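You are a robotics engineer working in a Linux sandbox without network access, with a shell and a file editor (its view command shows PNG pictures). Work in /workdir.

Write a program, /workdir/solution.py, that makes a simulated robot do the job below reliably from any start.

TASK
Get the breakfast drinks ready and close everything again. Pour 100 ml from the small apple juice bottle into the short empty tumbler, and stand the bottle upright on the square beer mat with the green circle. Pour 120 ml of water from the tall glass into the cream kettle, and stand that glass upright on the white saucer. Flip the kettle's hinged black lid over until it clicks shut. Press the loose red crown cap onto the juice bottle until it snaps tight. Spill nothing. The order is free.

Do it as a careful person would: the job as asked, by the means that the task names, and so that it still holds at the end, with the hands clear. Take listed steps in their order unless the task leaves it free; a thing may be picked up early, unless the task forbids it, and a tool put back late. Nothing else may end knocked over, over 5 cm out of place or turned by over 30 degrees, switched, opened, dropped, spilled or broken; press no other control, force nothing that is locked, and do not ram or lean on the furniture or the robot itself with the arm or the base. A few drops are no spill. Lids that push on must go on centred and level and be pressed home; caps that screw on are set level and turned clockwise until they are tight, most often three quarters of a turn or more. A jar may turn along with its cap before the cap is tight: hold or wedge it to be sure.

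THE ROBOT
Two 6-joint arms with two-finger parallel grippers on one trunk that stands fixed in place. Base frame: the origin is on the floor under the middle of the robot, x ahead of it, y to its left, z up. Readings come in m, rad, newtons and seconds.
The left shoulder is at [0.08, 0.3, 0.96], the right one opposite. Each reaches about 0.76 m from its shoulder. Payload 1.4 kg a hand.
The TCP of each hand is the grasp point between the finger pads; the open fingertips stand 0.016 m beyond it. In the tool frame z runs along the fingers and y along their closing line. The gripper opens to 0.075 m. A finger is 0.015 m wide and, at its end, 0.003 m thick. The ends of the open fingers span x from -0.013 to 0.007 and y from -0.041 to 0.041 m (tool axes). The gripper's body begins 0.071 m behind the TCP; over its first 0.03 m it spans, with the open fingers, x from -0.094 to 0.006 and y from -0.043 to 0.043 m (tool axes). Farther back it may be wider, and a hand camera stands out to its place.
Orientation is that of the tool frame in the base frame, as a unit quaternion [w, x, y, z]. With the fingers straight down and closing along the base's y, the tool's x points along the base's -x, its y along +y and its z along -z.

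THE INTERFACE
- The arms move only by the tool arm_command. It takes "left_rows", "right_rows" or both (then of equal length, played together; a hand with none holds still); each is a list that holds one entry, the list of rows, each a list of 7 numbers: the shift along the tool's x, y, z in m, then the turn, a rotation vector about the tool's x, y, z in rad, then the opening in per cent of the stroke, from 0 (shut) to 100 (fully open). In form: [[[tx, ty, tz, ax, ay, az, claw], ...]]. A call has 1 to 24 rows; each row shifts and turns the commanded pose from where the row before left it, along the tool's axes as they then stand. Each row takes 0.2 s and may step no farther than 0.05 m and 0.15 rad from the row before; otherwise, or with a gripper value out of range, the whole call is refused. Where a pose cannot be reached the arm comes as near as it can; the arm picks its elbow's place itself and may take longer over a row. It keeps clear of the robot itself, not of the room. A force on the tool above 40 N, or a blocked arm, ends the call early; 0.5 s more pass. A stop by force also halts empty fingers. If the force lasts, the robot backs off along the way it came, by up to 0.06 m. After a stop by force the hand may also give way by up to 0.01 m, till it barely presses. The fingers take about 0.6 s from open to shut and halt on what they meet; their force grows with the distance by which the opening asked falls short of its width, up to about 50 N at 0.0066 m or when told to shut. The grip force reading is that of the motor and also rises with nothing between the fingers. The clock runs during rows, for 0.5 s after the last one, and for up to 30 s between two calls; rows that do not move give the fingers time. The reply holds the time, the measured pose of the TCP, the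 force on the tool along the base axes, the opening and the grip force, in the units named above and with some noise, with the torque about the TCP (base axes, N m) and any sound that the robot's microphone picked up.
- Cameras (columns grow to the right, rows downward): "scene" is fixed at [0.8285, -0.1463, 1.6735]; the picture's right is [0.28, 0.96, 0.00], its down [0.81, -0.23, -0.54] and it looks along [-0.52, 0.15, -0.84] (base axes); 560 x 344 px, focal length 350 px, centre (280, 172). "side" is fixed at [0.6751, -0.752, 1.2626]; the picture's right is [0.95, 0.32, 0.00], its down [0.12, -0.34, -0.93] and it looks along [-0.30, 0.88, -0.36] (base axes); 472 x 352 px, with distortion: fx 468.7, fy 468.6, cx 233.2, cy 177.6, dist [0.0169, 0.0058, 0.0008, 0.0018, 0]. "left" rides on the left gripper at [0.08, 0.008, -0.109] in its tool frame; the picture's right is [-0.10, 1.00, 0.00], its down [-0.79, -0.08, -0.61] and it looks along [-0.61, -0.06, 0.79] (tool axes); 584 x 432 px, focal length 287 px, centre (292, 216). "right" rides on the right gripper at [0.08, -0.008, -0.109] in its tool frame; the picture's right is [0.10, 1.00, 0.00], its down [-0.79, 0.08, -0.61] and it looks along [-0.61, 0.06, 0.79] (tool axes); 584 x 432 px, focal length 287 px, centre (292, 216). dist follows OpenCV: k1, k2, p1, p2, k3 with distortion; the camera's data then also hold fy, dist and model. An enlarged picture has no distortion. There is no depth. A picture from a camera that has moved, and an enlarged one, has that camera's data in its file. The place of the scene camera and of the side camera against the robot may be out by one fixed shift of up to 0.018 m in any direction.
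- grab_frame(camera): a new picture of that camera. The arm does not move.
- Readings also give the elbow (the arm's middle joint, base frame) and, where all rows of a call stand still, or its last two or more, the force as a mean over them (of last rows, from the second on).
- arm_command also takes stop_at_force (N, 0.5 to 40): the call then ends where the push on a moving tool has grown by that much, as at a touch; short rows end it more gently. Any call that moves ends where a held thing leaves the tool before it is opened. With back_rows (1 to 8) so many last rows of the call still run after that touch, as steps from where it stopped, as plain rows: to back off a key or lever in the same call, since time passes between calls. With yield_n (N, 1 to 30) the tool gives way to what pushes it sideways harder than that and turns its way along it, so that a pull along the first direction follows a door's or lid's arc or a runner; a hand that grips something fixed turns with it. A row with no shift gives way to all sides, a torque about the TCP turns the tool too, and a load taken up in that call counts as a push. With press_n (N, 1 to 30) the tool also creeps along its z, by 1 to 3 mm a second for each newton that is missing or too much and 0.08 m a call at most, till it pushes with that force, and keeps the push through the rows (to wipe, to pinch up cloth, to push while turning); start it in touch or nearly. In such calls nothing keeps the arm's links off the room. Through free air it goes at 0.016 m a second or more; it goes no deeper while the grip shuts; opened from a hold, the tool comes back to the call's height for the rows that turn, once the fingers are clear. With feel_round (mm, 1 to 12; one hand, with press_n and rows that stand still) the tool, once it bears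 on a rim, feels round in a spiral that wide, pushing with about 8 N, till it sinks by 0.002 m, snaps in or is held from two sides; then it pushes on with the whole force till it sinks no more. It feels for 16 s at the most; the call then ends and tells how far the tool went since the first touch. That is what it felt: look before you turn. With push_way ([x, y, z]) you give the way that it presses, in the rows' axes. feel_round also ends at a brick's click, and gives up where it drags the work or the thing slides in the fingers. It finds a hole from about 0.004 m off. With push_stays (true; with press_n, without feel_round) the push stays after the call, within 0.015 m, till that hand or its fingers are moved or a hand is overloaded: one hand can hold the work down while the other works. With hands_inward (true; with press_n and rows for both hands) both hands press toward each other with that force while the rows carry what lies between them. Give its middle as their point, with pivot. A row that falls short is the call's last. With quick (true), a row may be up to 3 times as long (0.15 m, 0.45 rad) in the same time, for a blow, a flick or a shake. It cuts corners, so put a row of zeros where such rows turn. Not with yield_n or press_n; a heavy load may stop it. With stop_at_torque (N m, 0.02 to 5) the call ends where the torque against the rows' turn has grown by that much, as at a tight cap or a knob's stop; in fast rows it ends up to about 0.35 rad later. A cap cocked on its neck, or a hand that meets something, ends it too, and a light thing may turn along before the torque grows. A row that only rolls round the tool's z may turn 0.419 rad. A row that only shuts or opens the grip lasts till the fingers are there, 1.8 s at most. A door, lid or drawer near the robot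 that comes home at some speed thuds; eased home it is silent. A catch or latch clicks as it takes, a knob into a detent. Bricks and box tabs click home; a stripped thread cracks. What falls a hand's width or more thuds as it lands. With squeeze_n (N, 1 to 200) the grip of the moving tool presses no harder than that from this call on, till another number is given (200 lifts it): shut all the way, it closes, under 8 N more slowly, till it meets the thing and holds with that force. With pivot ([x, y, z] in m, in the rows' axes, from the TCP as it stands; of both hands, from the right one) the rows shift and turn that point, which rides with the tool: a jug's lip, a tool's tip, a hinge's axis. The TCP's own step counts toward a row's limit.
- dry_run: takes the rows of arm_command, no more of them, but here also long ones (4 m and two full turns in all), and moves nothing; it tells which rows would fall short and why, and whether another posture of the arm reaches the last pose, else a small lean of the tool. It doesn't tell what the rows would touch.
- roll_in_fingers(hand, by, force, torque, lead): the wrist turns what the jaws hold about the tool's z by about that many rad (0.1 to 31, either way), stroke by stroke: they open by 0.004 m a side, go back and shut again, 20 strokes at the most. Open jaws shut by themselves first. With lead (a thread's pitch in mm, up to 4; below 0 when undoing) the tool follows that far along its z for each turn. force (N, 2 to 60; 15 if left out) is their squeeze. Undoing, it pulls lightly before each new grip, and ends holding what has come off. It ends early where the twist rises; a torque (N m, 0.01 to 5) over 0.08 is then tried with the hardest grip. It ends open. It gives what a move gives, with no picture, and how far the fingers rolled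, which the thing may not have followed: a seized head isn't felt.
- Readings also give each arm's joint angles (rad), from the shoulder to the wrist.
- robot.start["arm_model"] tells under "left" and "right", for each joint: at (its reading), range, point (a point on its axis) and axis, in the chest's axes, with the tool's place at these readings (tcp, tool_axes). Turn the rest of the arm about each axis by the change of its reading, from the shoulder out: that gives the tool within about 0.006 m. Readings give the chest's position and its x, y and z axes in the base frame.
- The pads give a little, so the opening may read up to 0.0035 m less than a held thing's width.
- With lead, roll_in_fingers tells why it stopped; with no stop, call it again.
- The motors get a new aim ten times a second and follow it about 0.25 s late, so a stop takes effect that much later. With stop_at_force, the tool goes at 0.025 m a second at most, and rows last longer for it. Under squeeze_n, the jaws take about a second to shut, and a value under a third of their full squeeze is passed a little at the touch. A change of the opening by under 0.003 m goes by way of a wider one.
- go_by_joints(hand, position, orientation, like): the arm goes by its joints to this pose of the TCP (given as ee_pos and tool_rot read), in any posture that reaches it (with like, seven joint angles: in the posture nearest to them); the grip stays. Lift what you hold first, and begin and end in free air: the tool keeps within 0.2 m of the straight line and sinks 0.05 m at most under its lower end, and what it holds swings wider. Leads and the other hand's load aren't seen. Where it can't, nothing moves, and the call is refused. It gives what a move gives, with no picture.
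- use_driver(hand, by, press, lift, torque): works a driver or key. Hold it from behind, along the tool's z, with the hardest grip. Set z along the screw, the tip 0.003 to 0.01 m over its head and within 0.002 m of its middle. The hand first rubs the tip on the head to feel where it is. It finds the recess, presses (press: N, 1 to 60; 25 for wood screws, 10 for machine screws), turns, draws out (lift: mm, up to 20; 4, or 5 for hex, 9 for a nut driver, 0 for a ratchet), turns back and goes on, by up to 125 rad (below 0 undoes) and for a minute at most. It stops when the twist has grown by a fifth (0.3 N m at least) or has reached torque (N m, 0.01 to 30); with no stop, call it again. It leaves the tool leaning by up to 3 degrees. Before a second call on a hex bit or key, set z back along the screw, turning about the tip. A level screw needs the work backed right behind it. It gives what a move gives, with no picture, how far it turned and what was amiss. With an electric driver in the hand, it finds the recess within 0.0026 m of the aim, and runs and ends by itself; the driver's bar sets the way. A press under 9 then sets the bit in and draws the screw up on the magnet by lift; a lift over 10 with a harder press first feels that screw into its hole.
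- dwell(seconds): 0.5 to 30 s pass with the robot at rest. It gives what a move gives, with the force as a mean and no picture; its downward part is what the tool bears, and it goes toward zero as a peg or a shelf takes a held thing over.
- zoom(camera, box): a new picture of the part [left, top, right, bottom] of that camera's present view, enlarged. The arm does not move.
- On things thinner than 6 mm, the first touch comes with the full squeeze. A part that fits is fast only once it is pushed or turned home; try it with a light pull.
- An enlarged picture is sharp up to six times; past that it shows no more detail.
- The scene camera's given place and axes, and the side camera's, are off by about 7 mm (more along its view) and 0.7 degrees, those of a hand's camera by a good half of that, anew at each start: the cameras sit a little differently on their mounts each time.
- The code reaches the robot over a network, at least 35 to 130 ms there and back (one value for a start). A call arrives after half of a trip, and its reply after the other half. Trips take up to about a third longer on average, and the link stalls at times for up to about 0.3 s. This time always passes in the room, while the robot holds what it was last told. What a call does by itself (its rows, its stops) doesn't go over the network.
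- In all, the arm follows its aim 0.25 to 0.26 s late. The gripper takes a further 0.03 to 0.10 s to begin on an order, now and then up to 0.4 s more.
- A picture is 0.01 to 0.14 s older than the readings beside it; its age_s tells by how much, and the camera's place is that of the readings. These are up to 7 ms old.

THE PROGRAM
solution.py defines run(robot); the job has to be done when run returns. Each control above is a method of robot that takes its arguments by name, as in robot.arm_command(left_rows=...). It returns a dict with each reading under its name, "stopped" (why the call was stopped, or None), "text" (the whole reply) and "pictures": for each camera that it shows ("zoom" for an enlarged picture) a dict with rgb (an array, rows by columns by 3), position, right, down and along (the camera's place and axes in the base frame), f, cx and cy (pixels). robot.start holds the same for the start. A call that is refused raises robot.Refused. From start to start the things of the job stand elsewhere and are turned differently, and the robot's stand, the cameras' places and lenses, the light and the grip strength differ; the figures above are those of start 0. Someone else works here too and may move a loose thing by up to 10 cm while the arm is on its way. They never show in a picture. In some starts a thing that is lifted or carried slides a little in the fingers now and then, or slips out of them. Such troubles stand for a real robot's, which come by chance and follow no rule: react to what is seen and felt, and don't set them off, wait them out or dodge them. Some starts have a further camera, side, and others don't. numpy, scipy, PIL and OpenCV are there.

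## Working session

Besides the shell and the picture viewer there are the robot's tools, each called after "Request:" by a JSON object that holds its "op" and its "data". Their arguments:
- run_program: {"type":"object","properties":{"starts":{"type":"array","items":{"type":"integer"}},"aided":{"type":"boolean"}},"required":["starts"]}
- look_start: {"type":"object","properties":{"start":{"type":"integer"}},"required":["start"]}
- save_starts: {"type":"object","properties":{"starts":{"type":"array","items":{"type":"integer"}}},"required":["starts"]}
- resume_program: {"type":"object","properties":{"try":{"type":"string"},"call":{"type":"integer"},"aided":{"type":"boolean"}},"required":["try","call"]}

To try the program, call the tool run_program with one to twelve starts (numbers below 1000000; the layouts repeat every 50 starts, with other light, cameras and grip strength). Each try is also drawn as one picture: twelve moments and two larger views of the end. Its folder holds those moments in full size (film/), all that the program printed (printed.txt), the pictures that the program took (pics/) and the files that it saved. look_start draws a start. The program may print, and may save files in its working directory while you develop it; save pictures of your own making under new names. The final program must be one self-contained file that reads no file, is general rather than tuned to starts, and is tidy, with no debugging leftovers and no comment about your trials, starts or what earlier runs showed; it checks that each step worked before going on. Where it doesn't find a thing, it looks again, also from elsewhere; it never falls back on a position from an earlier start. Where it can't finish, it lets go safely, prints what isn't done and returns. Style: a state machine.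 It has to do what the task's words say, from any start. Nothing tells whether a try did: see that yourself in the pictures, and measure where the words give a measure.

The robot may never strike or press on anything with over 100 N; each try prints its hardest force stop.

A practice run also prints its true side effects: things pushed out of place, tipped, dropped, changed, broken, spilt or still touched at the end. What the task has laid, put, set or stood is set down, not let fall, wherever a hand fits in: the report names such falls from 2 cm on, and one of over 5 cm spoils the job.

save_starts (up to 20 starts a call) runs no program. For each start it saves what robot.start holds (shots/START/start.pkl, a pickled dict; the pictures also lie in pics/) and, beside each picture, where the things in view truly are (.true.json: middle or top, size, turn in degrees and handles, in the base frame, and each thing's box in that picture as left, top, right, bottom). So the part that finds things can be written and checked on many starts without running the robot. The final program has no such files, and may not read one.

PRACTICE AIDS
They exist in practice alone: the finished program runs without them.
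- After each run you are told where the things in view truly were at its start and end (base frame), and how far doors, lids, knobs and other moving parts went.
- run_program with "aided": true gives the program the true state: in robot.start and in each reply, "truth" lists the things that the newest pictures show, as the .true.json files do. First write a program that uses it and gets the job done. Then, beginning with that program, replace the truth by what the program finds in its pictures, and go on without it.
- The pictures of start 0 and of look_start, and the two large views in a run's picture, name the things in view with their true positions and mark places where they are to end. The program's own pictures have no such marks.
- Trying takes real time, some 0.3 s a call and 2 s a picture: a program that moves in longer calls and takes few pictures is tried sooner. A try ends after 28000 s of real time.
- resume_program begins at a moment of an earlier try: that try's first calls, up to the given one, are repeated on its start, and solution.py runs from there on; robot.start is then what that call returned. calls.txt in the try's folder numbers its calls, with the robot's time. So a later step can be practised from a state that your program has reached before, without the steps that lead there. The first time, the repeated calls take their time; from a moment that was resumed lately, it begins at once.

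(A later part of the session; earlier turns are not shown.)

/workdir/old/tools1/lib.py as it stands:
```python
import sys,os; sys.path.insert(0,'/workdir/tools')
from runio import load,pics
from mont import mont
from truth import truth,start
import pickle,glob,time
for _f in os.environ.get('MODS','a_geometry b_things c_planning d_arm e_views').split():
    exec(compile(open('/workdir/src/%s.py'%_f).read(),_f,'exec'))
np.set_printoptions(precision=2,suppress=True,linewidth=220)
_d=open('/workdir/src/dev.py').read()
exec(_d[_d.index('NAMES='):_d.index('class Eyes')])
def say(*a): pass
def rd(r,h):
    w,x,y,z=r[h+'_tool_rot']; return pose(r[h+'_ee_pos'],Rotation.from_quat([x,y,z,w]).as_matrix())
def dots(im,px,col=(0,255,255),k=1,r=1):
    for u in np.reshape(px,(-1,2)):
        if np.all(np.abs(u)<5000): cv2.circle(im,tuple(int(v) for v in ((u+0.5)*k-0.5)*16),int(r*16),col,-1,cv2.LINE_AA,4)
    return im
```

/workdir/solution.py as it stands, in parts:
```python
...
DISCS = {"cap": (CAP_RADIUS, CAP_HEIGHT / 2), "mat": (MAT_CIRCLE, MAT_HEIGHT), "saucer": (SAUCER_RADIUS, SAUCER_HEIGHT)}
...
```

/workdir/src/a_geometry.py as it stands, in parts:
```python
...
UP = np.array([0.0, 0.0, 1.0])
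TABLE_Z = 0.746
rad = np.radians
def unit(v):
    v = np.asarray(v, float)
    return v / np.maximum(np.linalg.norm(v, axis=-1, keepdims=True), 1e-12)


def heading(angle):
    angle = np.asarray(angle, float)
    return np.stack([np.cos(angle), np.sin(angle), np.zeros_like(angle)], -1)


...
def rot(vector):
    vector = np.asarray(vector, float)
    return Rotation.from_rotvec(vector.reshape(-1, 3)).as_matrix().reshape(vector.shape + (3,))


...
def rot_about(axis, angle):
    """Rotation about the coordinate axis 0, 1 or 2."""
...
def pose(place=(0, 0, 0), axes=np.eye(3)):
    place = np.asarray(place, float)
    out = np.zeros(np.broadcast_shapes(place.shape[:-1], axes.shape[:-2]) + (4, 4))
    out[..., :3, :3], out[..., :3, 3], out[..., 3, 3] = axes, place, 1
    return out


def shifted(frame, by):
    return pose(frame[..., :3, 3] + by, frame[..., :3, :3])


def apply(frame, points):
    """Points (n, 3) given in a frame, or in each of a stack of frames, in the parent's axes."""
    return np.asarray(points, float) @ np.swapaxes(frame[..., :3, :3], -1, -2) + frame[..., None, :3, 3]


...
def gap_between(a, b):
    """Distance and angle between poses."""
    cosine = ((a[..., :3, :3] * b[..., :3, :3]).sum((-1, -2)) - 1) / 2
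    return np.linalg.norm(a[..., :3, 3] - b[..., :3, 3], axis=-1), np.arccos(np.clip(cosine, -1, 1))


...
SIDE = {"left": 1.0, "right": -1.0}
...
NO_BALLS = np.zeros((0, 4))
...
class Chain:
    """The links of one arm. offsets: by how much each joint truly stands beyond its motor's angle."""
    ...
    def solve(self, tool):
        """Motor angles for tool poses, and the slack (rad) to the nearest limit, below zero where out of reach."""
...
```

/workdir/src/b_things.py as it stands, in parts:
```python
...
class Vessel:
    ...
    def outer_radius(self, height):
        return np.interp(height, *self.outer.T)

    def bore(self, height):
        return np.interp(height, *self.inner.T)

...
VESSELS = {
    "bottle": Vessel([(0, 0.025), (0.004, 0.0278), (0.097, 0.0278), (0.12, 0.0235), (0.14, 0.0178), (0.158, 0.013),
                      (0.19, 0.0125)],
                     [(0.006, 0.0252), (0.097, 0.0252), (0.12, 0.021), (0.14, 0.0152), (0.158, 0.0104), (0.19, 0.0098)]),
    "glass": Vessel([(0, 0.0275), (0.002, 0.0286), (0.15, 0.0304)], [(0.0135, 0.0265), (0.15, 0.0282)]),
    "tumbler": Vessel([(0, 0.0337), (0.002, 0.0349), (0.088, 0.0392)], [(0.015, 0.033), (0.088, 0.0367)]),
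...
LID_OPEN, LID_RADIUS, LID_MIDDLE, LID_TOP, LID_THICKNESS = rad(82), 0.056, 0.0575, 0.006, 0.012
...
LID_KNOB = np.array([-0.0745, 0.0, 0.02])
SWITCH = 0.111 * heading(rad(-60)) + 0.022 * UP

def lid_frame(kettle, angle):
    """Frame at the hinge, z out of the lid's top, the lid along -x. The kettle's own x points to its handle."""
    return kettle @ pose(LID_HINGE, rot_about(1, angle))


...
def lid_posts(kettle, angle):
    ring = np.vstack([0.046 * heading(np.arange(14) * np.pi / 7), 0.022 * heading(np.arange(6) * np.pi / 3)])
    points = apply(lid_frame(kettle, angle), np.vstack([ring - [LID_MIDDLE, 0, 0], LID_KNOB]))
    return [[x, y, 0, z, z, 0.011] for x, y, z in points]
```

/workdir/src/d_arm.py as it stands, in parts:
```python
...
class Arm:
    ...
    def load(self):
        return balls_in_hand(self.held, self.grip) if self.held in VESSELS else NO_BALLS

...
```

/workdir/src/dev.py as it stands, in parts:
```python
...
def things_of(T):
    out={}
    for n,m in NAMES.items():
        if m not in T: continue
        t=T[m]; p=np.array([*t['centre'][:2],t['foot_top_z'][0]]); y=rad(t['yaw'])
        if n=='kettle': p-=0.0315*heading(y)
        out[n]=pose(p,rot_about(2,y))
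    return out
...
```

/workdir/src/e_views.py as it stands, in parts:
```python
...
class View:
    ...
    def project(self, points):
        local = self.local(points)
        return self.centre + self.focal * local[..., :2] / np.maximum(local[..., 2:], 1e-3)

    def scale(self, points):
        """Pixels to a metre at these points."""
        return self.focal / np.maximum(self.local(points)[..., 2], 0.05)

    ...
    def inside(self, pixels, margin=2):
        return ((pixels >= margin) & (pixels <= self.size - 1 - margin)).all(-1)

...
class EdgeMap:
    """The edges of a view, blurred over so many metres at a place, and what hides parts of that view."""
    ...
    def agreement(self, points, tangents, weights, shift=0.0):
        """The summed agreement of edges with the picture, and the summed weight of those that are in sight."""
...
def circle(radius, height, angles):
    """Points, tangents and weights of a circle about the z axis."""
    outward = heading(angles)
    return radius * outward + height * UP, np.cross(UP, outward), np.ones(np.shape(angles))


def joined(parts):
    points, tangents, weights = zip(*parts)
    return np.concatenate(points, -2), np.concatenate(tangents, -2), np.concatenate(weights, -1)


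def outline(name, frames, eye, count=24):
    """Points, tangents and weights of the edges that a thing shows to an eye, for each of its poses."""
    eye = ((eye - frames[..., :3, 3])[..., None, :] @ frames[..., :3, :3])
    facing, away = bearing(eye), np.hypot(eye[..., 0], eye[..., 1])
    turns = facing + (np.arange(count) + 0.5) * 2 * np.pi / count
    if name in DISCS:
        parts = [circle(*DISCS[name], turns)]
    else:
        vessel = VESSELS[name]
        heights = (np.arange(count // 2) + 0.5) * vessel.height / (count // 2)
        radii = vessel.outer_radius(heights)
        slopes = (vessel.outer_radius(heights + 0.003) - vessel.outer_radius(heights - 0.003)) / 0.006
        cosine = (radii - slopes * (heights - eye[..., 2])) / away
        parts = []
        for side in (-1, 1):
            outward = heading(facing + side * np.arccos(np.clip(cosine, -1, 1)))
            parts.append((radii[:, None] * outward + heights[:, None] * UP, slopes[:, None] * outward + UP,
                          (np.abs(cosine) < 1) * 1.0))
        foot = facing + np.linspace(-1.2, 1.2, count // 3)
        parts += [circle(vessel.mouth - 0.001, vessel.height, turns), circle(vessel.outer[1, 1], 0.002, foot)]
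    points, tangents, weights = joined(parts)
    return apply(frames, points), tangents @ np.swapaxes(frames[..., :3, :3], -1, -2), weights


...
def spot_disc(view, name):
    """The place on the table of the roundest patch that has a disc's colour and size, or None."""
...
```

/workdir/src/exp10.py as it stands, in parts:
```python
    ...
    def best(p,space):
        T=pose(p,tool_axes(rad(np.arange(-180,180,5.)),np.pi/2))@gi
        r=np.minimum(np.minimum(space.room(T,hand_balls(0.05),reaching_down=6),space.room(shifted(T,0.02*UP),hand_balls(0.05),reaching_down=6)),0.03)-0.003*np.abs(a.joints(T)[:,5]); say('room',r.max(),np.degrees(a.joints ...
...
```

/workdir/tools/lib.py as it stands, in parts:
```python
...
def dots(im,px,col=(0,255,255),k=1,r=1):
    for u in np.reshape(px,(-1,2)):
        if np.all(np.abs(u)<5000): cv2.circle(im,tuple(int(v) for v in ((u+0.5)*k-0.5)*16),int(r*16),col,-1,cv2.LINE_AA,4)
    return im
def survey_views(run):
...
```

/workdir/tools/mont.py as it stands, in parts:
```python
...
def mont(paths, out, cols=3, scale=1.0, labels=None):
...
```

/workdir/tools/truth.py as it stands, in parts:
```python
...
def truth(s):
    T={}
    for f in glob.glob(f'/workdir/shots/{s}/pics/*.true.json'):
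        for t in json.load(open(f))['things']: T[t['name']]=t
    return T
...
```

```bash
cd /workdir; cat > src/f_finding.py <<'E'


# ---------------------------------------------------------------------------------------------------------------
# Finding the things, and finding out from them where the cameras and the hands truly are.
# ---------------------------------------------------------------------------------------------------------------

ARM_SPREAD = np.r_[rad([0.6, 0.6, 0.6, 2, 2, 3]), [0.002] * 3, 0.0035, 0.0035, 0.005, rad([0.35] * 3)]
SCENE_SPREAD = np.r_[0.011, 0.011, 0.015, rad([0.6] * 3)]
TABLE_MIDDLE, TABLE_REACH = np.array([0.52, 0.06, TABLE_Z]), np.array([0.34, 0.44])


class Rig:
    """The true arms and camera mounts; the values tell in standard deviations how they differ from the reported ones."""

    def __init__(self, home, values=np.zeros(36)):
        self.home, self.values, self.chains = home, values, {}
        mounts = {"scene": values[30:] * SCENE_SPREAD}
        for hand, part in zip(SIDE, values[:30].reshape(2, 15) * ARM_SPREAD):
            shift = (Chain(hand).tool(home[hand]) - Chain(hand, part[:6]).tool(home[hand]))[:3, 3]
            self.chains[hand], mounts[hand] = Chain(hand, part[:6], shift + part[6:9]), part[9:]
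        self.mounts = {name: pose(mount[:3], rot(mount[3:])) for name, mount in mounts.items()}

    def place(self, views):
        for name, mount in self.mounts.items():
            group = [view for view in views if view.name == name]
            if name in SIDE and group:
                for view, tool in zip(group, self.chains[name].tool(np.array([view.motors for view in group]))):
                    view.camera = tool @ view.on_tool @ mount
            else:
                for view in group:
                    view.camera = view.given @ mount


def calibrate(rig, things, sightings):
    """The rig and the things' poses that explain the sightings best.

    A sighting holds a view, a thing's name, a point on that thing, the pixel where it shows and that pixel's doubt.
    """
    names, views = sorted({sighting[1] for sighting in sightings}), list({sighting[0]: 0 for sighting in sightings})
    seen_in, seen, points, pixels, doubts = zip(*sightings)
    index = np.array([names.index(name) for name in seen])
    points = np.array([apply(things[name], [point])[0] for name, point in zip(seen, points)])
    centres, focals = np.array([view.centre for view in seen_in]), np.array([[view.focal] for view in seen_in])

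    def shifts(values):
        return np.pad(values[36:].reshape(-1, 2) * 0.03, ((0, 0), (0, 1)))

    def misses(values):
        Rig(rig.home, values[:36]).place(views)
        cameras = np.array([view.camera for view in seen_in])
        local = ((points + shifts(values)[index] - cameras[:, :3, 3])[:, None] @ cameras[:, :3, :3])[:, 0]
        return (centres + focals * local[:, :2] / local[:, 2:] - pixels) / np.array(doubts)[:, None]

    values = np.r_[rig.values, np.zeros(2 * len(names))]
    for tolerance in (40, 20, 10, 5, 3, 3, 2, 2):
        miss = misses(values)
        slopes = np.array([(misses(values + 1e-4 * step) - miss).ravel() / 1e-4 for step in np.eye(len(values))])
        trusted = slopes * np.repeat(1 / (1 + (miss ** 2).sum(1) / tolerance ** 2) ** 2, 2)
        values -= np.linalg.solve(trusted @ slopes.T + np.eye(len(values)), trusted @ miss.ravel() + values)
    fitting = np.linalg.norm(misses(values), axis=1) < 3
    moved = {name: shifted(things[name], shift) for name, shift in zip(names, shifts(values))}
    return Rig(rig.home, values[:36]), {**things, **moved}, fitting


def grid(reach, step):
    axes = [np.arange(-round(r / step), round(r / step) + 1) * step for r in reach]
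    return np.stack(np.meshgrid(*axes), -1).reshape(-1, len(reach))


def blockers_of(things, name, lid_angle=LID_OPEN):
    """Balls for the kettle, which hides what stands behind it."""
    if name == "kettle" or "kettle" not in things:
        return NO_BALLS
    body = np.array([[0, 0, height, VESSELS["kettle"].outer_radius(height)] for height in (0.03, 0.075, 0.12, 0.16)])
    lid = np.array(lid_posts(things["kettle"], lid_angle))[:, [0, 1, 3, 5]] + [0, 0, 0, 0.004]
    return np.vstack([body + [*things["kettle"][:3, 3], 0], lid])


def rate(maps, edges_of, frames):
    """For each pose, the agreement of the edges in all maps and how much of them is in sight, both in whole views."""
    total = np.zeros((2, len(frames)))
    for edge_map in maps:
        for first in range(0, len(frames), 1000):
            points, tangents, weights = edges_of(frames[first:first + 1000], edge_map.view.camera[:3, 3])
            total[:, first:first + 1000] += np.array(edge_map.agreement(points, tangents, weights)) / weights.shape[-1]
    return total


def sighting(view, name, frame, blockers, reach):
    """Where the middle of a thing's outline shows in a view, if it lies within reach of where it is expected."""
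    points, tangents, weights = outline(name, frame, view.camera[:3, 3], 48)
    middle = points.mean(0)
    if not view.inside(view.project(middle), 0):
        return None
    edge_map, pixel = EdgeMap(view, middle, 0.0007, blockers), max(1.0, 0.0007 * view.scale(middle))
    shifts = grid([reach * view.scale(middle)] * 2, pixel * 0.7)
    for _ in range(2):
        scores, seen = edge_map.agreement(points, tangents, weights, shifts[:, None])
        shift, score, share = shifts[scores.argmax()], scores.max(), seen[scores.argmax()]
        shifts = shift + grid([pixel * 0.7] * 2, pixel * 0.1)
    if share < 0.6 * weights.sum() or score < 0.3 * share:
        return None
    doubt = max(0.5 if view.name in SIDE else 0.3, 0.0007 * view.scale(middle))
    return view, name, apply(np.linalg.inv(frame), [middle])[0], view.project(middle) + shift, doubt
E
cat > /tmp/t.py <<'E'
import os; os.environ['MODS']='a_geometry b_things d_arm e_views f_finding'
exec(open('/workdir/tools/lib.py').read())
for s in range(12):
    t0=time.time()
    A,home=survey_views('015_start%d'%s); W=things_of(truth(s)); V=[v for v in A[:-1] if not v.zoomed]
    S=[]; things={}
    for n in DISCS:
        spots=[(v,spot_disc(v,n)) for v in V]; spots=[(v,p) for v,p in spots if p is not None]
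        things[n]=pose(np.median([p for v,p in spots],0))
        S+=[(v,n,DISCS[n][1]*UP,v.project(p+DISCS[n][1]*UP),1.0) for v,p in spots if np.linalg.norm(p-things[n][:3,3])<0.12]
    rig,things,fit=calibrate(Rig(home),things,S); rig.place(A)
    line='%2d %d/%d '%(s,fit.sum(),len(fit))+' '.join('%s %s'%(n[0],((things[n]-W[n])[:2,3]*1e3).round().astype(int)) for n in DISCS)
    t1=time.time()
    for n in ('kettle','bottle','glass','tumbler'):
        maps=[EdgeMap(v,TABLE_MIDDLE,0.003,blockers_of(things,n)) for v in V]
        F=pose(TABLE_MIDDLE+np.pad(grid(TABLE_REACH,0.007),((0,0),(0,1))))
        sc,seen=rate(maps,lambda f,e:outline(n,f,e,18),F); b=sc.argmax(); far=np.linalg.norm(F[:,:2,3]-F[b,:2,3],axis=1)>0.03
        things[n]=pose(F[b,:3,3],W[n][:3,:3])
        line+=' | %s %s %.1f/%.1f 2nd %.1f'%(n[0],((things[n]-W[n])[:2,3]*1e3).round().astype(int),sc[b],seen[b],sc[far].max())
    print(line,'t %.1f %.1f'%(t1-t0,time.time()-t1),flush=True)
E
OMP_NUM_THREADS=1 python3 /tmp/t.py
```

```text
 0 29/29 c [ 0 -1] m [ 0 -1] s [ 1 -1] | k [2 1] 2.3/5.0 2nd 0.9 | b [ 0 -1] 3.1/7.0 2nd 2.8 | g [ 0 -1] 4.8/8.3 2nd 2.4 | t [ 0 -4] 5.1/8.5 2nd 2.3 t 0.8 7.8
 1 20/20 c [-1  0] m [0 0] s [ 0 -1] | k [ 3 -2] 3.7/6.6 2nd 1.4 | b [-1 -2] 2.7/8.2 2nd 2.5 | g [ 3 -1] 4.2/8.1 2nd 2.0 | t [ 5 -4] 3.0/7.0 2nd 2.2 t 1.1 7.3
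 2 33/33 c [-3  0] m [-3  0] s [-3 -1] | k [-5 -2] 3.5/7.0 2nd 1.2 | b [-215 -209] 2.6/9.2 2nd 1.9 | g [-4 -1] 4.8/9.4 2nd 1.6 | t [ -20 -380] 2.5/9.3 2nd 2.4 t 0.7 6.5
 3 27/27 c [-2 -1] m [-2 -1] s [-2 -1] | k [1 2] 2.6/6.3 2nd 1.2 | b [-159 -100] 3.5/9.8 2nd 1.8 | g [-5 -3] 5.6/10.2 2nd 1.5 | t [-164 -283] 2.5/10.7 2nd 2.2 t 0.7 7.8
 4 25/25 c [0 0] m [0 1] s [0 0] | k [ 0 -4] 3.6/6.8 2nd 1.3 | b [-128  -79] 2.7/7.7 2nd 1.9 | g [3 2] 4.4/8.2 2nd 1.5 | t [0 4] 2.4/6.0 2nd 2.2 t 1.3 6.5
 5 27/27 c [-1  0] m [ 0 -1] s [-2  0] | k [-1 -4] 3.1/5.7 2nd 1.0 | b [ 0 -5] 2.2/6.3 2nd 2.2 | g [-3 -5] 3.6/7.3 2nd 1.3 | t [ 1 -4] 3.3/6.4 2nd 1.9 t 1.5 6.9
 6 20/20 c [-1 -1] m [-1 -1] s [-1  0] | k [ 2 -4] 3.3/6.4 2nd 1.1 | b [-223 -132] 3.1/9.5 2nd 2.4 | g [-2  2] 5.7/9.8 2nd 1.3 | t [3 0] 2.8/6.0 2nd 2.4 t 0.9 6.7
 7 29/29 c [-3 -1] m [-3 -1] s [-2  0] | k [ 3 -3] 2.5/5.4 2nd 1.1 | b [ -68 -145] 2.7/7.6 2nd 1.7 | g [-2 -3] 4.8/8.5 2nd 1.4 | t [-5  0] 2.9/6.8 2nd 2.6 t 0.9 8.9
 8 23/23 c [-3  1] m [-2  1] s [-3 -1] | k [ 2 -4] 3.4/6.5 2nd 1.2 | b [-279 -143] 3.0/10.0 2nd 2.3 | g [-1 -2] 5.4/10.0 2nd 1.3 | t [-3 -2] 2.8/6.1 2nd 2.6 t 1.1 7.6
 9 24/24 c [-3 -1] m [-3  0] s [-3 -1] | k [-2  1] 2.6/4.6 2nd 1.1 | b [-98  -7] 2.7/7.2 2nd 2.5 | g [-3 -3] 4.3/7.8 2nd 1.5 | t [-2 -1] 2.7/6.2 2nd 2.3 t 0.9 8.5
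10 24/24 c [-1  1] m [0 1] s [-1  2] | k [-3  6] 3.5/6.8 2nd 1.2 | b [-212  -80] 3.4/9.8 2nd 2.6 | g [-2  4] 6.2/10.6 2nd 1.7 | t [-263 -220] 2.9/11.0 2nd 2.7 t 0.8 9.9
11 32/32 c [-2  1] m [-2  1] s [-2  0] | k [0 0] 3.4/5.5 2nd 1.2 | b [-181   16] 3.4/9.6 2nd 2.4 | g [-4 -1] 5.7/10.4 2nd 1.8 | t [-199 -248] 2.8/10.7 2nd 2.7 t 1.3 7.1
```

```bash
cd /workdir; cat > /tmp/prep.py <<'E'
import os; os.environ['MODS']='a_geometry b_things d_arm e_views f_finding'
exec(open('/workdir/tools/lib.py').read())
def prep(s,run='015'):
    A,home=survey_views(run+'_start%d'%s); W=things_of(truth(s)); V=[v for v in A[:-1] if not v.zoomed]
    S=[]; things={}
    for n in DISCS:
        spots=[(v,spot_disc(v,n)) for v in V]; spots=[(v,p) for v,p in spots if p is not None]
        things[n]=pose(np.median([p for v,p in spots],0))
        S+=[(v,n,DISCS[n][1]*UP,v.project(p+DISCS[n][1]*UP),1.0) for v,p in spots if np.linalg.norm(p-things[n][:3,3])<0.12]
    rig,things,fit=calibrate(Rig(home),things,S); rig.place(A)
    return A,V,W,rig,things
E
cat > /tmp/t.py <<'E'
exec(open('/tmp/prep.py').read())
ims=[]
for s in (3,1,5,9,4,7):
    A,V,W,rig,things=prep(s)
    v=[a for a in A if a.zoomed][5]; im=cv2.resize(v.rgb,None,fx=2,fy=2,interpolation=cv2.INTER_CUBIC)
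    K=W['kettle']; p,t,w=outline('kettle',K,v.camera[:3,3],48); dots(im,v.project(p[w>0]),k=2,r=1.5)
    for z,col in ((LID_TOP,(255,0,0)),(LID_TOP-LID_THICKNESS,(0,255,0))):
        dots(im,v.project(apply(lid_frame(K,LID_OPEN),LID_RADIUS*heading(np.arange(40)*np.pi/20)+[-LID_MIDDLE,0,z])),col,2,1.5)
    g=np.array([[x,0,z] for x in (0.1,0.12,0.14) for z in np.arange(0.04,0.21,0.02)]); dots(im,v.project(apply(K,g)),(255,255,0),2,2)
    ims.append(np.ascontiguousarray(im[:,200:920]))
mont(ims,'view/a.png',3,0.9)
E
OMP_NUM_THREADS=1 python3 /tmp/t.py
```

```text
(no output)
```

View /workdir/view/a.png

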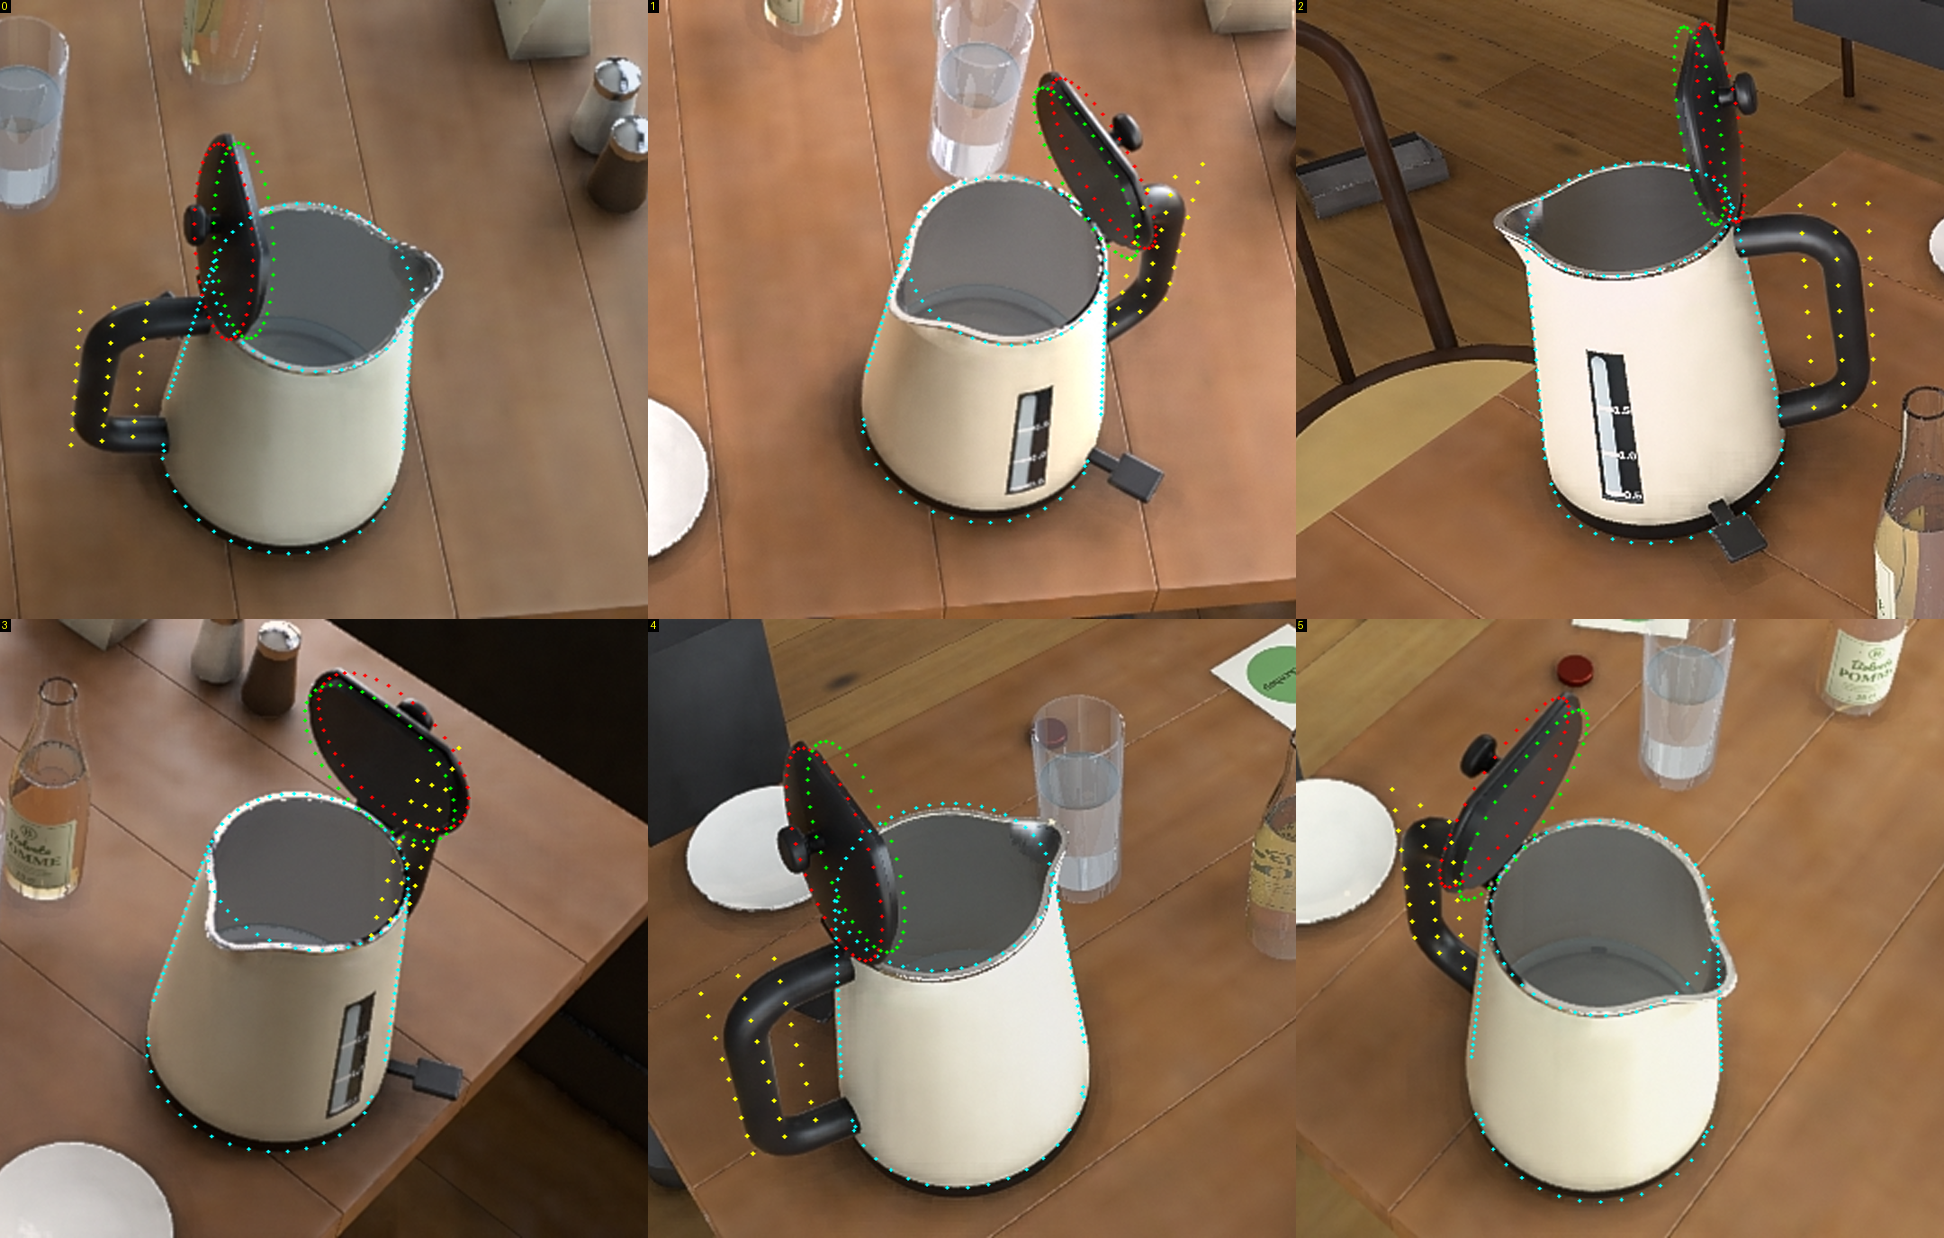

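```bash
cd /workdir; python3 - <<'E'
p='/workdir/src/e_views.py'; s=open(p).read()
s=s.replace("circle(vessel.outer[1, 1], 0.002, foot)","circle(*vessel.outer[1, ::-1], foot)")
s=s.replace('''def joined(parts):
    points, tangents, weights = zip(*parts)
    return np.concatenate(points, -2), np.concatenate(tangents, -2), np.concatenate(weights, -1)
''','''def joined(frames, parts):
    """Edges given in parts in a thing's own axes, as one set in the base frame."""
    points, tangents, weights = zip(*parts)
    return (apply(frames, np.concatenate(points, -2)), np.concatenate(tangents, -2) @ np.swapaxes(frames[..., :3, :3], -1, -2),
            np.concatenate(weights, -1))


def seen_from(frames, eye):
    return (eye - frames[..., :3, 3])[..., None, :] @ frames[..., :3, :3]
''')
s=s.replace("    eye = ((eye - frames[..., :3, 3])[..., None, :] @ frames[..., :3, :3])\n","    eye = seen_from(frames, eye)\n")
s=s.replace('''    points, tangents, weights = joined(parts)
    return apply(frames, points), tangents @ np.swapaxes(frames[..., :3, :3], -1, -2), weights
''','''    return joined(frames, parts)


def fittings(frames, eye, lid_angle):
    """The edges of the kettle's handle and lid."""
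    eye = seen_from(frames, eye)
    middles = np.concatenate([np.linspace(a, b, 6, endpoint=False) for a, b in zip(HANDLE[:-1], HANDLE[1:])])
    along = np.gradient(middles, axis=0) + 0 * eye
    across = HANDLE_RADIUS * unit(np.cross(along, eye - middles))
    points, tangents, weights = circle(LID_RADIUS, LID_TOP / 2, np.arange(40) * np.pi / 20 + 0 * eye[..., 0])
    lid = joined(lid_frame(np.eye(4), lid_angle), [(points - [LID_MIDDLE, 0, 0], tangents, weights)])
    return joined(frames, [(middles + side * across, along, np.ones(along.shape[:-1])) for side in (-1, 1)] + [lid])
''')
open(p,'w').write(s)
p='/workdir/src/b_things.py'; s=open(p).read()
s=s.replace("SWITCH =","HANDLE, HANDLE_RADIUS = np.array([[0.075, 0, 0.18], [0.12, 0, 0.174], [0.126, 0, 0.058], [0.085, 0, 0.046]]), 0.0105\nSWITCH =")
open(p,'w').write(s)
p='/workdir/src/f_finding.py'; s=open(p).read()
s=s.replace('''def blockers_of(things, name, lid_angle=LID_OPEN):
    """Balls for the kettle, which hides what stands behind it."""
    if name == "kettle" or "kettle" not in things:
        return NO_BALLS
    body = np.array([[0, 0, height, VESSELS["kettle"].outer_radius(height)] for height in (0.03, 0.075, 0.12, 0.16)])
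    lid = np.array(lid_posts(things["kettle"], lid_angle))[:, [0, 1, 3, 5]] + [0, 0, 0, 0.004]
    return np.vstack([body + [*things["kettle"][:3, 3], 0], lid])
''','''def blockers_of(things, names, lid_angle):
    """Balls that cover these vessels, whose edges are not to be taken for those of another thing."""
    blockers = [NO_BALLS]
    for name in set(names) & set(things) & set(VESSELS):
        heights = np.linspace(0.015, VESSELS[name].height - 0.015, 6)
        blockers.append(np.column_stack([apply(things[name], heights[:, None] * UP), VESSELS[name].outer_radius(heights) + 0.003]))
        if name == "kettle":
            blockers.append(np.array(lid_posts(things[name], lid_angle))[:, [0, 1, 3, 5]] + [0, 0, 0, 0.004])
    return np.vstack(blockers)
''')
s=s.replace('''def sighting(''','''def locate(name, views, around, reach, blockers, lid_angle):
    """The best pose of a standing thing within reach of a pose, its edges' agreement, and how many views' worth showed."""
    frame = around
    for step in (0.007, 0.002, 0.0006):
        if np.max(reach) > step:
            maps = [EdgeMap(view, frame[:3, 3], step * 0.4, blockers) for view in views]
            frames = shifted(frame, np.pad(grid(reach * np.ones(2), step), ((0, 0), (0, 1))))
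            scores, seen = rate(maps, lambda at, eye: outline(name, at, eye, 18 if step > 0.005 else 48), frames)
            frame, score, share = frames[scores.argmax()], scores.max(), seen[scores.argmax()]
            reach = min(np.max(reach), 1.3 * step)
            if name == "kettle" and step > 0.001:
                frames = frame @ pose(axes=rot_about(2, rad(np.arange(-180, 180, 1.5))))
                frame = frames[rate(maps, lambda at, eye: fittings(at, eye, lid_angle), frames)[0].argmax()]
    return frame, score / max(share, 0.3), share


def sighting(''')
open(p,'w').write(s)
E
cat > /tmp/t.py <<'E'
exec(open('/tmp/prep.py').read())
E1=[];E2=[]
for s in range(12):
    A,V,W,rig,things=prep(s); t0=time.time(); line='%2d'%s
    for n in ('kettle','glass','tumbler','bottle'):
        things[n],q,seen=locate(n,V,pose(TABLE_MIDDLE),TABLE_REACH,blockers_of(things,things,LID_OPEN),LID_OPEN)
        line+=' %s %.2f/%.1f'%(n[0],q,seen)
    line+=' yaw %.1f'%np.degrees(gap_between(things['kettle'],W['kettle'])[1])
    E1.append([(things[n]-W[n])[:2,3] for n in W]); t1=time.time()
    Z=dict(zip(W,[a for a in A if a.zoomed])); S=[]
    for n in W:
        B=blockers_of(things,{'kettle'}-{n},LID_OPEN)
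        S+=[sighting(v,n,things[n],B,0.006) for v in V[1:]]+[sighting(Z[n],n,things[n],B,0.02)]
    S=[x for x in S if x]
    rig,things,fit=calibrate(rig,things,S); rig.place(A)
    E2.append([(things[n]-W[n])[:2,3] for n in W])
    print(line,'| %d/%d'%(fit.sum(),len(fit)),''.join(x[1][0].upper() if f else x[1][0] for x,f in zip(S,fit) if x[0].name=='scene'),' '.join('%s%s'%(n[0],((things[n]-W[n])[:2,3]*1e3).round().astype(int)) for n in W),'t %.1f %.1f'%(t1-t0,time.time()-t1),flush=True)
    pickle.dump((rig.values,things),open('/tmp/cal%d.pkl'%s,'wb'))
for E in (E1,E2): print(np.sqrt((np.array(E)**2).mean(0)).T*1e3, (np.array(E)).mean(0).T*1e3)
E
OMP_NUM_THREADS=1 python3 /tmp/t.py
```

```text
 0 k 0.61/4.9 g 0.67/8.3 t 0.68/8.5 b 0.56/6.8 yaw 0.5 | 56/57 BTMCGKS b[-2 -2] t[-3 -3] m[-1 -1] c[-1 -1] g[-2  0] k[-1 -1] s[-1  0] t 9.0 3.8
 1 k 0.68/6.7 g 0.62/7.9 t 0.58/5.9 b 0.45/8.0 yaw 1.0 | 42/48 BTMCGKS b[-1  1] t[ 0 -1] m[-1  0] c[0 1] g[1 1] k[0 0] s[0 0] t 7.7 2.7
 2 k 0.58/6.9 g 0.66/9.4 t 0.31/10.4 b 0.46/6.3 yaw 0.5 | 51/59 BMcGKS b[-3 -3] t[-157  -66] m[-4  0] c[-4 -1] g[-3 -3] k[-5 -2] s[-4 -1] t 7.9 2.6
 3 k 0.52/6.3 g 0.71/10.1 t 0.52/4.9 b 0.44/6.1 yaw 0.5 | 49/54 bTMCGKS b[-2 -2] t[-4 -1] m[-2 -1] c[-2  0] g[-3 -1] k[-4 -2] s[-2  0] t 6.9 2.9
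 4 k 0.61/6.8 g 0.69/8.2 t 0.49/6.0 b 0.48/6.1 yaw 2.0 | 41/54 bTMCGk b[2 0] t[-1  2] m[-1  0] c[-1  0] g[-1  1] k[ 1 -1] s[0 0] t 8.6 3.5
 5 k 0.61/5.8 g 0.67/7.2 t 0.64/6.2 b 0.48/6.3 yaw 0.5 | 47/49 BTMCGKS b[-1 -2] t[ 0 -1] m[-1  0] c[-1  0] g[-1 -2] k[-2 -2] s[-1  0] t 8.7 5.6
 6 k 0.58/6.5 g 0.68/9.8 t 0.56/6.0 b 0.52/6.6 yaw 1.0 | 55/58 BTMCGKS b[-2 -1] t[-2 -2] m[-2 -1] c[-3 -1] g[-3 -1] k[-2  0] s[-2  0] t 9.3 3.2
 7 k 0.60/5.5 g 0.65/8.5 t 0.52/6.8 b 0.43/5.3 yaw 1.5 | 45/53 BTMCGKS b[-3  0] t[-2 -1] m[-3 -1] c[-4 -1] g[-2 -2] k[ 1 -4] s[-2 -2] t 10.9 2.9
 8 k 0.60/6.6 g 0.67/10.0 t 0.54/6.2 b 0.47/6.8 yaw 0.0 | 42/52 BTCGkS b[0 1] t[-1  0] m[-2  2] c[-3  1] g[-4  0] k[-1  0] s[-3 -1] t 8.6 2.8
 9 k 0.70/4.5 g 0.64/7.8 t 0.52/6.2 b 0.48/6.8 yaw 0.0 | 43/49 BTMcGkS b[-3 -2] t[-2  1] m[-3 -1] c[-4 -1] g[-4 -2] k[-4  0] s[-3 -1] t 7.3 2.5
10 k 0.67/6.7 g 0.74/10.6 t 0.62/5.6 b 0.53/7.4 yaw 0.5 | 48/56 BTMCGKS b[-1  0] t[-3  0] m[-1  1] c[0 2] g[0 2] k[1 2] s[0 2] t 7.6 4.0
11 k 0.71/5.5 g 0.69/10.4 t 0.60/5.8 b 0.48/7.4 yaw 1.0 | 52/58 BTMCGKS b[-3 -1] t[-3 -1] m[-3  0] c[-3  1] g[-2 -2] k[-1 -1] s[-2  0] t 6.8 2.4
[[ 1.71 44.95  1.81  1.99  1.92  2.31  1.88]
 [ 1.61 18.84  0.95  0.65  1.74  1.58  0.77]] [[ -0.97 -14.05  -1.26  -1.66  -1.45  -1.61  -1.51]
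 [ -1.08  -5.52   0.03  -0.06  -1.    -0.88  -0.31]]
[[ 2.2  45.37  2.3   2.65  2.58  2.42  2.17]
 [ 1.52 19.01  0.85  1.07  1.66  1.7   0.93]] [[ -1.64 -14.76  -1.98  -2.3   -2.03  -1.4   -1.77]
 [ -0.82  -5.96  -0.03   0.1   -0.75  -0.92  -0.16]]
```

```bash
cd /workdir; cat > /tmp/t.py <<'E'
exec(open('/tmp/prep.py').read())
acc={n:[] for n in VESSELS}; rim={n:[] for n in VESSELS}; foot={n:[] for n in VESSELS}; lev={n:[] for n in VESSELS}
offs=np.arange(-12,13)*0.0005
for s in range(12):
    A,home=survey_views('015_start%d'%s); W=things_of(truth(s)); val,things=pickle.load(open('/tmp/cal%d.pkl'%s,'rb')); Rig(home,val).place(A)
    Z=dict(zip(W,[a for a in A if a.zoomed]))
    for n in VESSELS:
        v=Z[n]; F=W[n]; x=sighting(v,n,F,NO_BALLS,0.012)
        if x is None: continue
        sh=x[3]-v.project(apply(F,[x[2]])[0]); M=EdgeMap(v,F[:3,3],0.0003); eye=v.camera[:3,3]
        p,t,w=outline(n,F,eye,48); out=unit((p-F[:3,3])*[1,1,0])
        a=np.array([M.agreement((p+o*out)[:,None],t[:,None],w[:,None],sh)[0] for o in offs])
        acc[n].append((a[:,:24]+a[:,24:48])/2)
        b=np.array([M.agreement((p+o*UP)[:,None],t[:,None],w[:,None],sh)[0] for o in offs])
        rim[n].append([a[:,48:96].mean(1),b[:,np.r_[48:54,90:96]].mean(1),b[:,66:78].mean(1)]); foot[n].append(b[:,96:].mean(1))
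np.set_printoptions(linewidth=250)
print('     ',' '.join('%3d'%(o*1e4) for o in offs))
f=lambda r:' '.join('%3d'%(x*100) for x in r)
for n in VESSELS:
    print(n); a=np.mean(acc[n],0)
    for k in range(0,24,2 if n=='bottle' else 6): print('h%4d'%((k+.5)*VESSELS[n].height/24*1e3),f(a[:,k]))
    for l,r in zip(('rimR ','nearZ','farZ '),np.mean(rim[n],0)): print(l,f(r))
    print('footZ',f(np.mean(foot[n],0)))
E
OMP_NUM_THREADS=1 python3 /tmp/t.py
```

```text
      -60 -55 -50 -45 -40 -35 -30 -25 -20 -15 -10  -5   0   5  10  15  20  25  30  35  40  45  50  55  60
bottle
h   3  40  36  29  22  20  22  28  33  34  38  42  42  44  49  49  40  30  19  12  10   9   8   7   5   3
h  19   6   9  16  19  22  24  31  34  38  42  50  59  67  64  56  40  30  18  11   8   8  11  12  13  11
h  35  23  26  21  19  27  36  43  40  36  34  42  58  71  72  61  44  28  15   8   7   4   1   0   0   0
h  51   6   4   3   4  10  23  29  33  41  45  52  56  64  66  57  40  26  12   9   7   7   7   4   3   2
h  67   0   2   0  -3   2   8  14  25  31  38  47  61  70  70  59  40  23  12   4   2   0   0   0  -1  -3
h  83   9   9   9  13  18  20  26  32  42  49  47  47  49  50  44  27  13   4   0  -2  -2  -1  -3  -6  -8
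h  98  27  29  32  37  44  50  52  49  50  58  66  66  62  53  39  25  15   9   5   1   0   0  -2  -7  -7
h 114  27  26  33  41  53  57  59  67  70  68  68  68  67  67  57  38  20   9   4   1  -1  -3  -3  -3  -1
h 130  34  36  37  43  48  55  64  71  74  82  85  87  85  79  65  50  29  15   6   3   0   0   1   2   2
h 146  44  44  50  56  57  59  59  61  66  73  72  72  78  80  72  53  36  18   9   6   4   2   0  -2  -3
h 162  40  43  42  38  45  56  64  62  60  57  60  64  65  64  57  43  25  14   9   7   6   5   4   3   0
h 178 -23 -15 -11   2  20  37  47  48  53  65  64  66  72  67  50  31  15   7   2   2   1   1   2   3   3
rimR   -2   2   7  15  24  33  41  48  53  58  64  67  69  66  61  55  47  35  22  10   1  -2  -5  -7  -8
nearZ -21 -16  -8   3  21  42  60  71  76  73  71  73  78  81  77  66  49  28   9  -3 -12 -19 -22 -25 -26
farZ    2  14  28  43  58  68  71  71  67  70  79  87  89  84  72  57  41  29  21  14  10   8   7   7   6
footZ  21  23  24  25  27  28  31  35  38  44  50  56  60  62  61  60  56  49  41  33  27  23  20  18  17
glass
h   3  55  60  64  68  63  53  41  30  29  37  52  69  83  88  82  68  45  22  10   5   1   0  -1  -1  -1
h  40  53  56  56  58  60  63  63  62  68  81  84  84  86  86  81  64  37  13   4   1   0   0   1   0  -1
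h  78  28  34  41  49  59  64  68  73  78  81  84  86  87  88  83  65  35  13   5   3   1   0   0   0   0
h 115  12  28  45  62  73  80  72  60  64  68  68  75  84  87  83  66  39  16   5   0   1   1   1   1   1
rimR    8   9  11  12  14  17  24  32  41  49  55  59  62  60  58  56  53  42  28  14   6   2   0  -1  -2
nearZ  -4   0   7  15  27  39  47  49  45  43  48  58  65  64  55  41  27  17  11   6   3   1   0  -1  -2
farZ   -9  -7  -4   0   8  20  35  49  57  60  61  63  69  74  77  76  69  56  41  28  17  10   5   2   0
footZ  13  17  22  29  38  48  57  66  72  74  75  72  69  65  59  51  43  34  28  23  19  17  15  14  13
tumbler
h   1  50  44  49  45  44  44  36  33  32  39  45  61  76  82  75  57  34  15   7   6   5   5   6   6   6
h  23  61  65  67  63  59  55  63  68  65  63  65  72  80  86  84  68  43  21   7   2   0   0   0  -2  -2
h  45  67  75  81  86  88  84  74  68  65  62  68  76  83  81  74  59  36  16   6   1  -2  -3  -1   0   0
h  67  33  39  48  55  61  66  64  59  61  65  72  80  85  81  77  63  39  16   4   0   0  -3  -5  -6  -7
rimR    8   9   9  11  13  16  21  30  41  51  58  61  62  62  60  59  57  49  38  25  14   7   4   3   2
nearZ  -2  -1   1   5  11  19  27  38  50  55  57  56  57  58  60  58  51  39  27  18  12   7   4   1   0
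farZ   -7  -7  -6  -3   0   6  14  24  34  47  61  70  74  74  71  69  70  69  62  52  40  27  16   9   5
footZ  11  13  16  20  24  29  37  46  55  60  63  62  60  55  47  38  30  23  17  13  11  10  10   9   9
kettle
h   4  52  57  62  64  64  65  66  68  73  78  83  85  85  83  79  73  67  62  55  46  37  33  34  37  43
h  53  47  44  42  42  44  45  45  45  46  53  62  72  81  87  88  87  82  74  64  53  39  28  22  18  15
h 102  39  37  35  34  34  35  36  38  43  53  67  79  85  85  82  75  66  53  37  24  15   8   1  -2  -4
h 151  24  25  28  30  32  34  37  43  52  62  71  78  80  77  70  56  42  29  20  13   6   1   0   1   1
rimR   33  37  40  44  47  50  52  53  53  53  54  56  57  56  54  50  45  40  35  30  27  24  22  20  17
nearZ  23  26  30  34  38  42  45  49  52  55  57  58  58  56  55  53  52  52  51  50  49  46  43  41  39
farZ   45  48  51  54  55  57  58  60  62  65  66  67  67  66  63  59  54  50  46  43  41  40  40  40  39
footZ  76  76  76  76  77  77  78  79  80  82  83  84  86  86  87  87  87  86  86  85  84  83  82  81  81
```

```bash
cd /workdir; cat > /tmp/t.py <<'E'
exec(open('/tmp/prep.py').read())
f=lambda r:' '.join('%3d'%(x*100) for x in r)
ims=[]
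for n,H in (('glass',np.arange(0.092,0.108,0.0005)),('bottle',np.arange(0.113,0.129,0.0005))):
  print(n,'   ',' '.join('%3d'%(h*1e4%1000) for h in H))
  for s in range(12):
    A,home=survey_views('015_start%d'%s); W=things_of(truth(s)); val,things=pickle.load(open('/tmp/cal%d.pkl'%s,'rb')); Rig(home,val).place(A)
    Z=dict(zip(W,[a for a in A if a.zoomed]))
    v=Z[n]; F=W[n]; x=sighting(v,n,F,NO_BALLS,0.012)
    if x is None: continue
    sh=x[3]-v.project(apply(F,[x[2]])[0]); M=EdgeMap(v,F[:3,3],0.0003)
    r=[]
    for h in H:
        a,b=M.agreement(*joined(F,[circle(VESSELS[n].bore(h),h,np.arange(64)*np.pi/32)]),sh); r.append(a/b)
    print('%2d %.4f'%(s,H[np.argmax(r)]),f(r))
    if s<6:
        im=cv2.resize(v.rgb,None,fx=3,fy=3,interpolation=cv2.INTER_CUBIC); h=H[np.argmax(r)]
        dots(im,v.project(joined(F,[circle(VESSELS[n].bore(h),h,np.arange(16)*np.pi/8)])[0])+sh,(255,0,0),3,1.5); dots(im,v.project(outline(n,F,v.camera[:3,3],16)[0])+sh,(0,255,0),3,1.5)
        c=((v.project(F[:3,3]+0.1*UP)+sh)*3).astype(int); ims.append(np.ascontiguousarray(im[max(0,c[1]-350):c[1]+350,max(0,c[0]-190):c[0]+190]))
mont(ims,'view/a.png',6,0.85)
E
OMP_NUM_THREADS=1 python3 /tmp/t.py
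```

```text
glass     920 925 930 935 940 945 950 955 960 965 970 975 980 985 990 995   0   5  10  15  20  25  30  35  40  45  50  55  60  65  70  75
 0 0.0975  57  58  60  62  65  68  71  73  75  77  79  80  80  79  78  75  71  68  64  61  57  52  46  40  33  28  24  22  21  20  20  20
 1 0.0975  27  30  33  37  41  47  53  60  66  72  77  79  79  74  67  61  56  51  45  37  29  23  20  19  20  19  18  17  15  13  11   9
 2 0.0980  15  18  21  25  27  29  33  39  48  57  65  73  77  76  71  66  64  58  50  39  30  25  20  18  15  13  11  11  12  12  12  11
 3 0.0980  30  34  38  42  48  52  57  60  63  68  72  75  75  73  70  66  61  54  46  36  26  18  14  12  11  10  10   9   9  10  11  12
 4 0.0975  17  20  22  24  26  30  35  41  51  64  74  79  79  74  66  59  51  40  29  22  19  17  17  16  13  12  11  10   9   9   7   7
 5 0.0980  11  12  15  19  24  29  34  40  47  57  70  79  82  78  71  65  57  46  33  23  18  15  14  13  13  13  13  13  10   8   8   8
 6 0.0975  21  19  18  20  23  29  36  44  55  67  72  75  74  69  65  61  55  45  33  24  18  14  13  11  10  10  10   9   8   8   7   7
 7 0.0980  18  20  22  24  26  29  34  40  48  57  66  74  78  77  72  66  60  54  46  37  28  21  17  14  14  15  18  19  19  18  16  14
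 8 0.0985   8  11  12  13  15  17  21  26  34  43  54  63  70  75  74  70  66  62  56  48  39  29  22  18  17  16  16  15  14  15  15  13
 9 0.0990  25  27  31  37  42  45  48  52  57  62  66  69  73  77  78  76  76  74  70  64  56  49  43  38  34  27  22  18  16  15  15  15
10 0.0980  22  24  27  32  35  35  37  42  49  59  67  73  74  69  64  59  55  46  37  29  23  20  17  15  13  11  10  10  11  10   9   9
11 0.0975  29  31  34  38  44  51  57  63  68  72  73  74  74  72  69  67  64  62  59  55  48  41  36  32  31  30  28  26  24  22  20  20
bottle     130 135 140 145 150 155 160 165 170 175 180 185 190 195 200 205 210 215 220 225 230 235 240 245 250 255 260 265 270 275 280 285
 0 0.1160  34  38  41  43  45  46  47  46  44  40  36  33  31  30  29  28  24  21  19  16  13  10   9   7   6   6   5   4   4   3   1   1
 1 0.1175  12  12  15  21  29  39  51  60  66  68  68  66  61  53  44  37  34  30  24  20  16  13  10   9   8   8   8   7   5   5   5   4
 2 0.1180  16  17  18  20  23  28  33  41  52  59  60  58  57  51  44  37  30  23  16  12   8   4   1   0   1   3   2   2   2   1  -1  -1
 3 0.1180  19  23  26  30  35  40  46  53  59  65  66  65  61  55  48  44  40  36  31  25  19  14  11  11  10  10  10  11  11  11   8   5
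 4 0.1175  21  21  22  25  32  40  49  56  62  64  62  57  49  39  31  24  17  11  10  11  10   9  12  15  15  16  16  18  16  13   9   7
 5 0.1180  18  19  20  23  24  28  35  44  55  63  67  65  58  46  37  33  30  25  18  14  13  11   9   8   8   8   8   8   8   6   7   8
 6 0.1180  20  21  21  23  28  34  40  49  57  62  63  60  56  47  38  35  32  28  25  21  16  14  14  15  13  11  11  12  11   9   9  10
 7 0.1185  21  20  20  21  23  27  35  45  52  55  56  56  54  45  37  31  29  25  20  17  16  15  13  11  10  12  14  17  18  17  17  18
 8 0.1180  22  27  30  33  36  41  45  47  53  57  61  61  57  49  37  28  22  19  20  20  18  14   9   6   5   2  -1  -3  -2  -1   0   1
 9 0.1175  28  30  32  34  38  44  51  58  63  64  62  56  51  50  50  50  45  41  39  38  34  26  17  14  15  16  16  14  13  12  10   9
10 0.1185  19  18  17  18  21  25  28  32  39  48  57  61  61  58  51  41  33  32  31  27  21  16  13  10   6   3   1   2   2   2   1   1
11 0.1180  29  31  32  34  36  41  46  52  58  61  61  60  54  48  48  47  44  39  35  32  29  27  21  16  13  12  10   8   8   8   7   7
```

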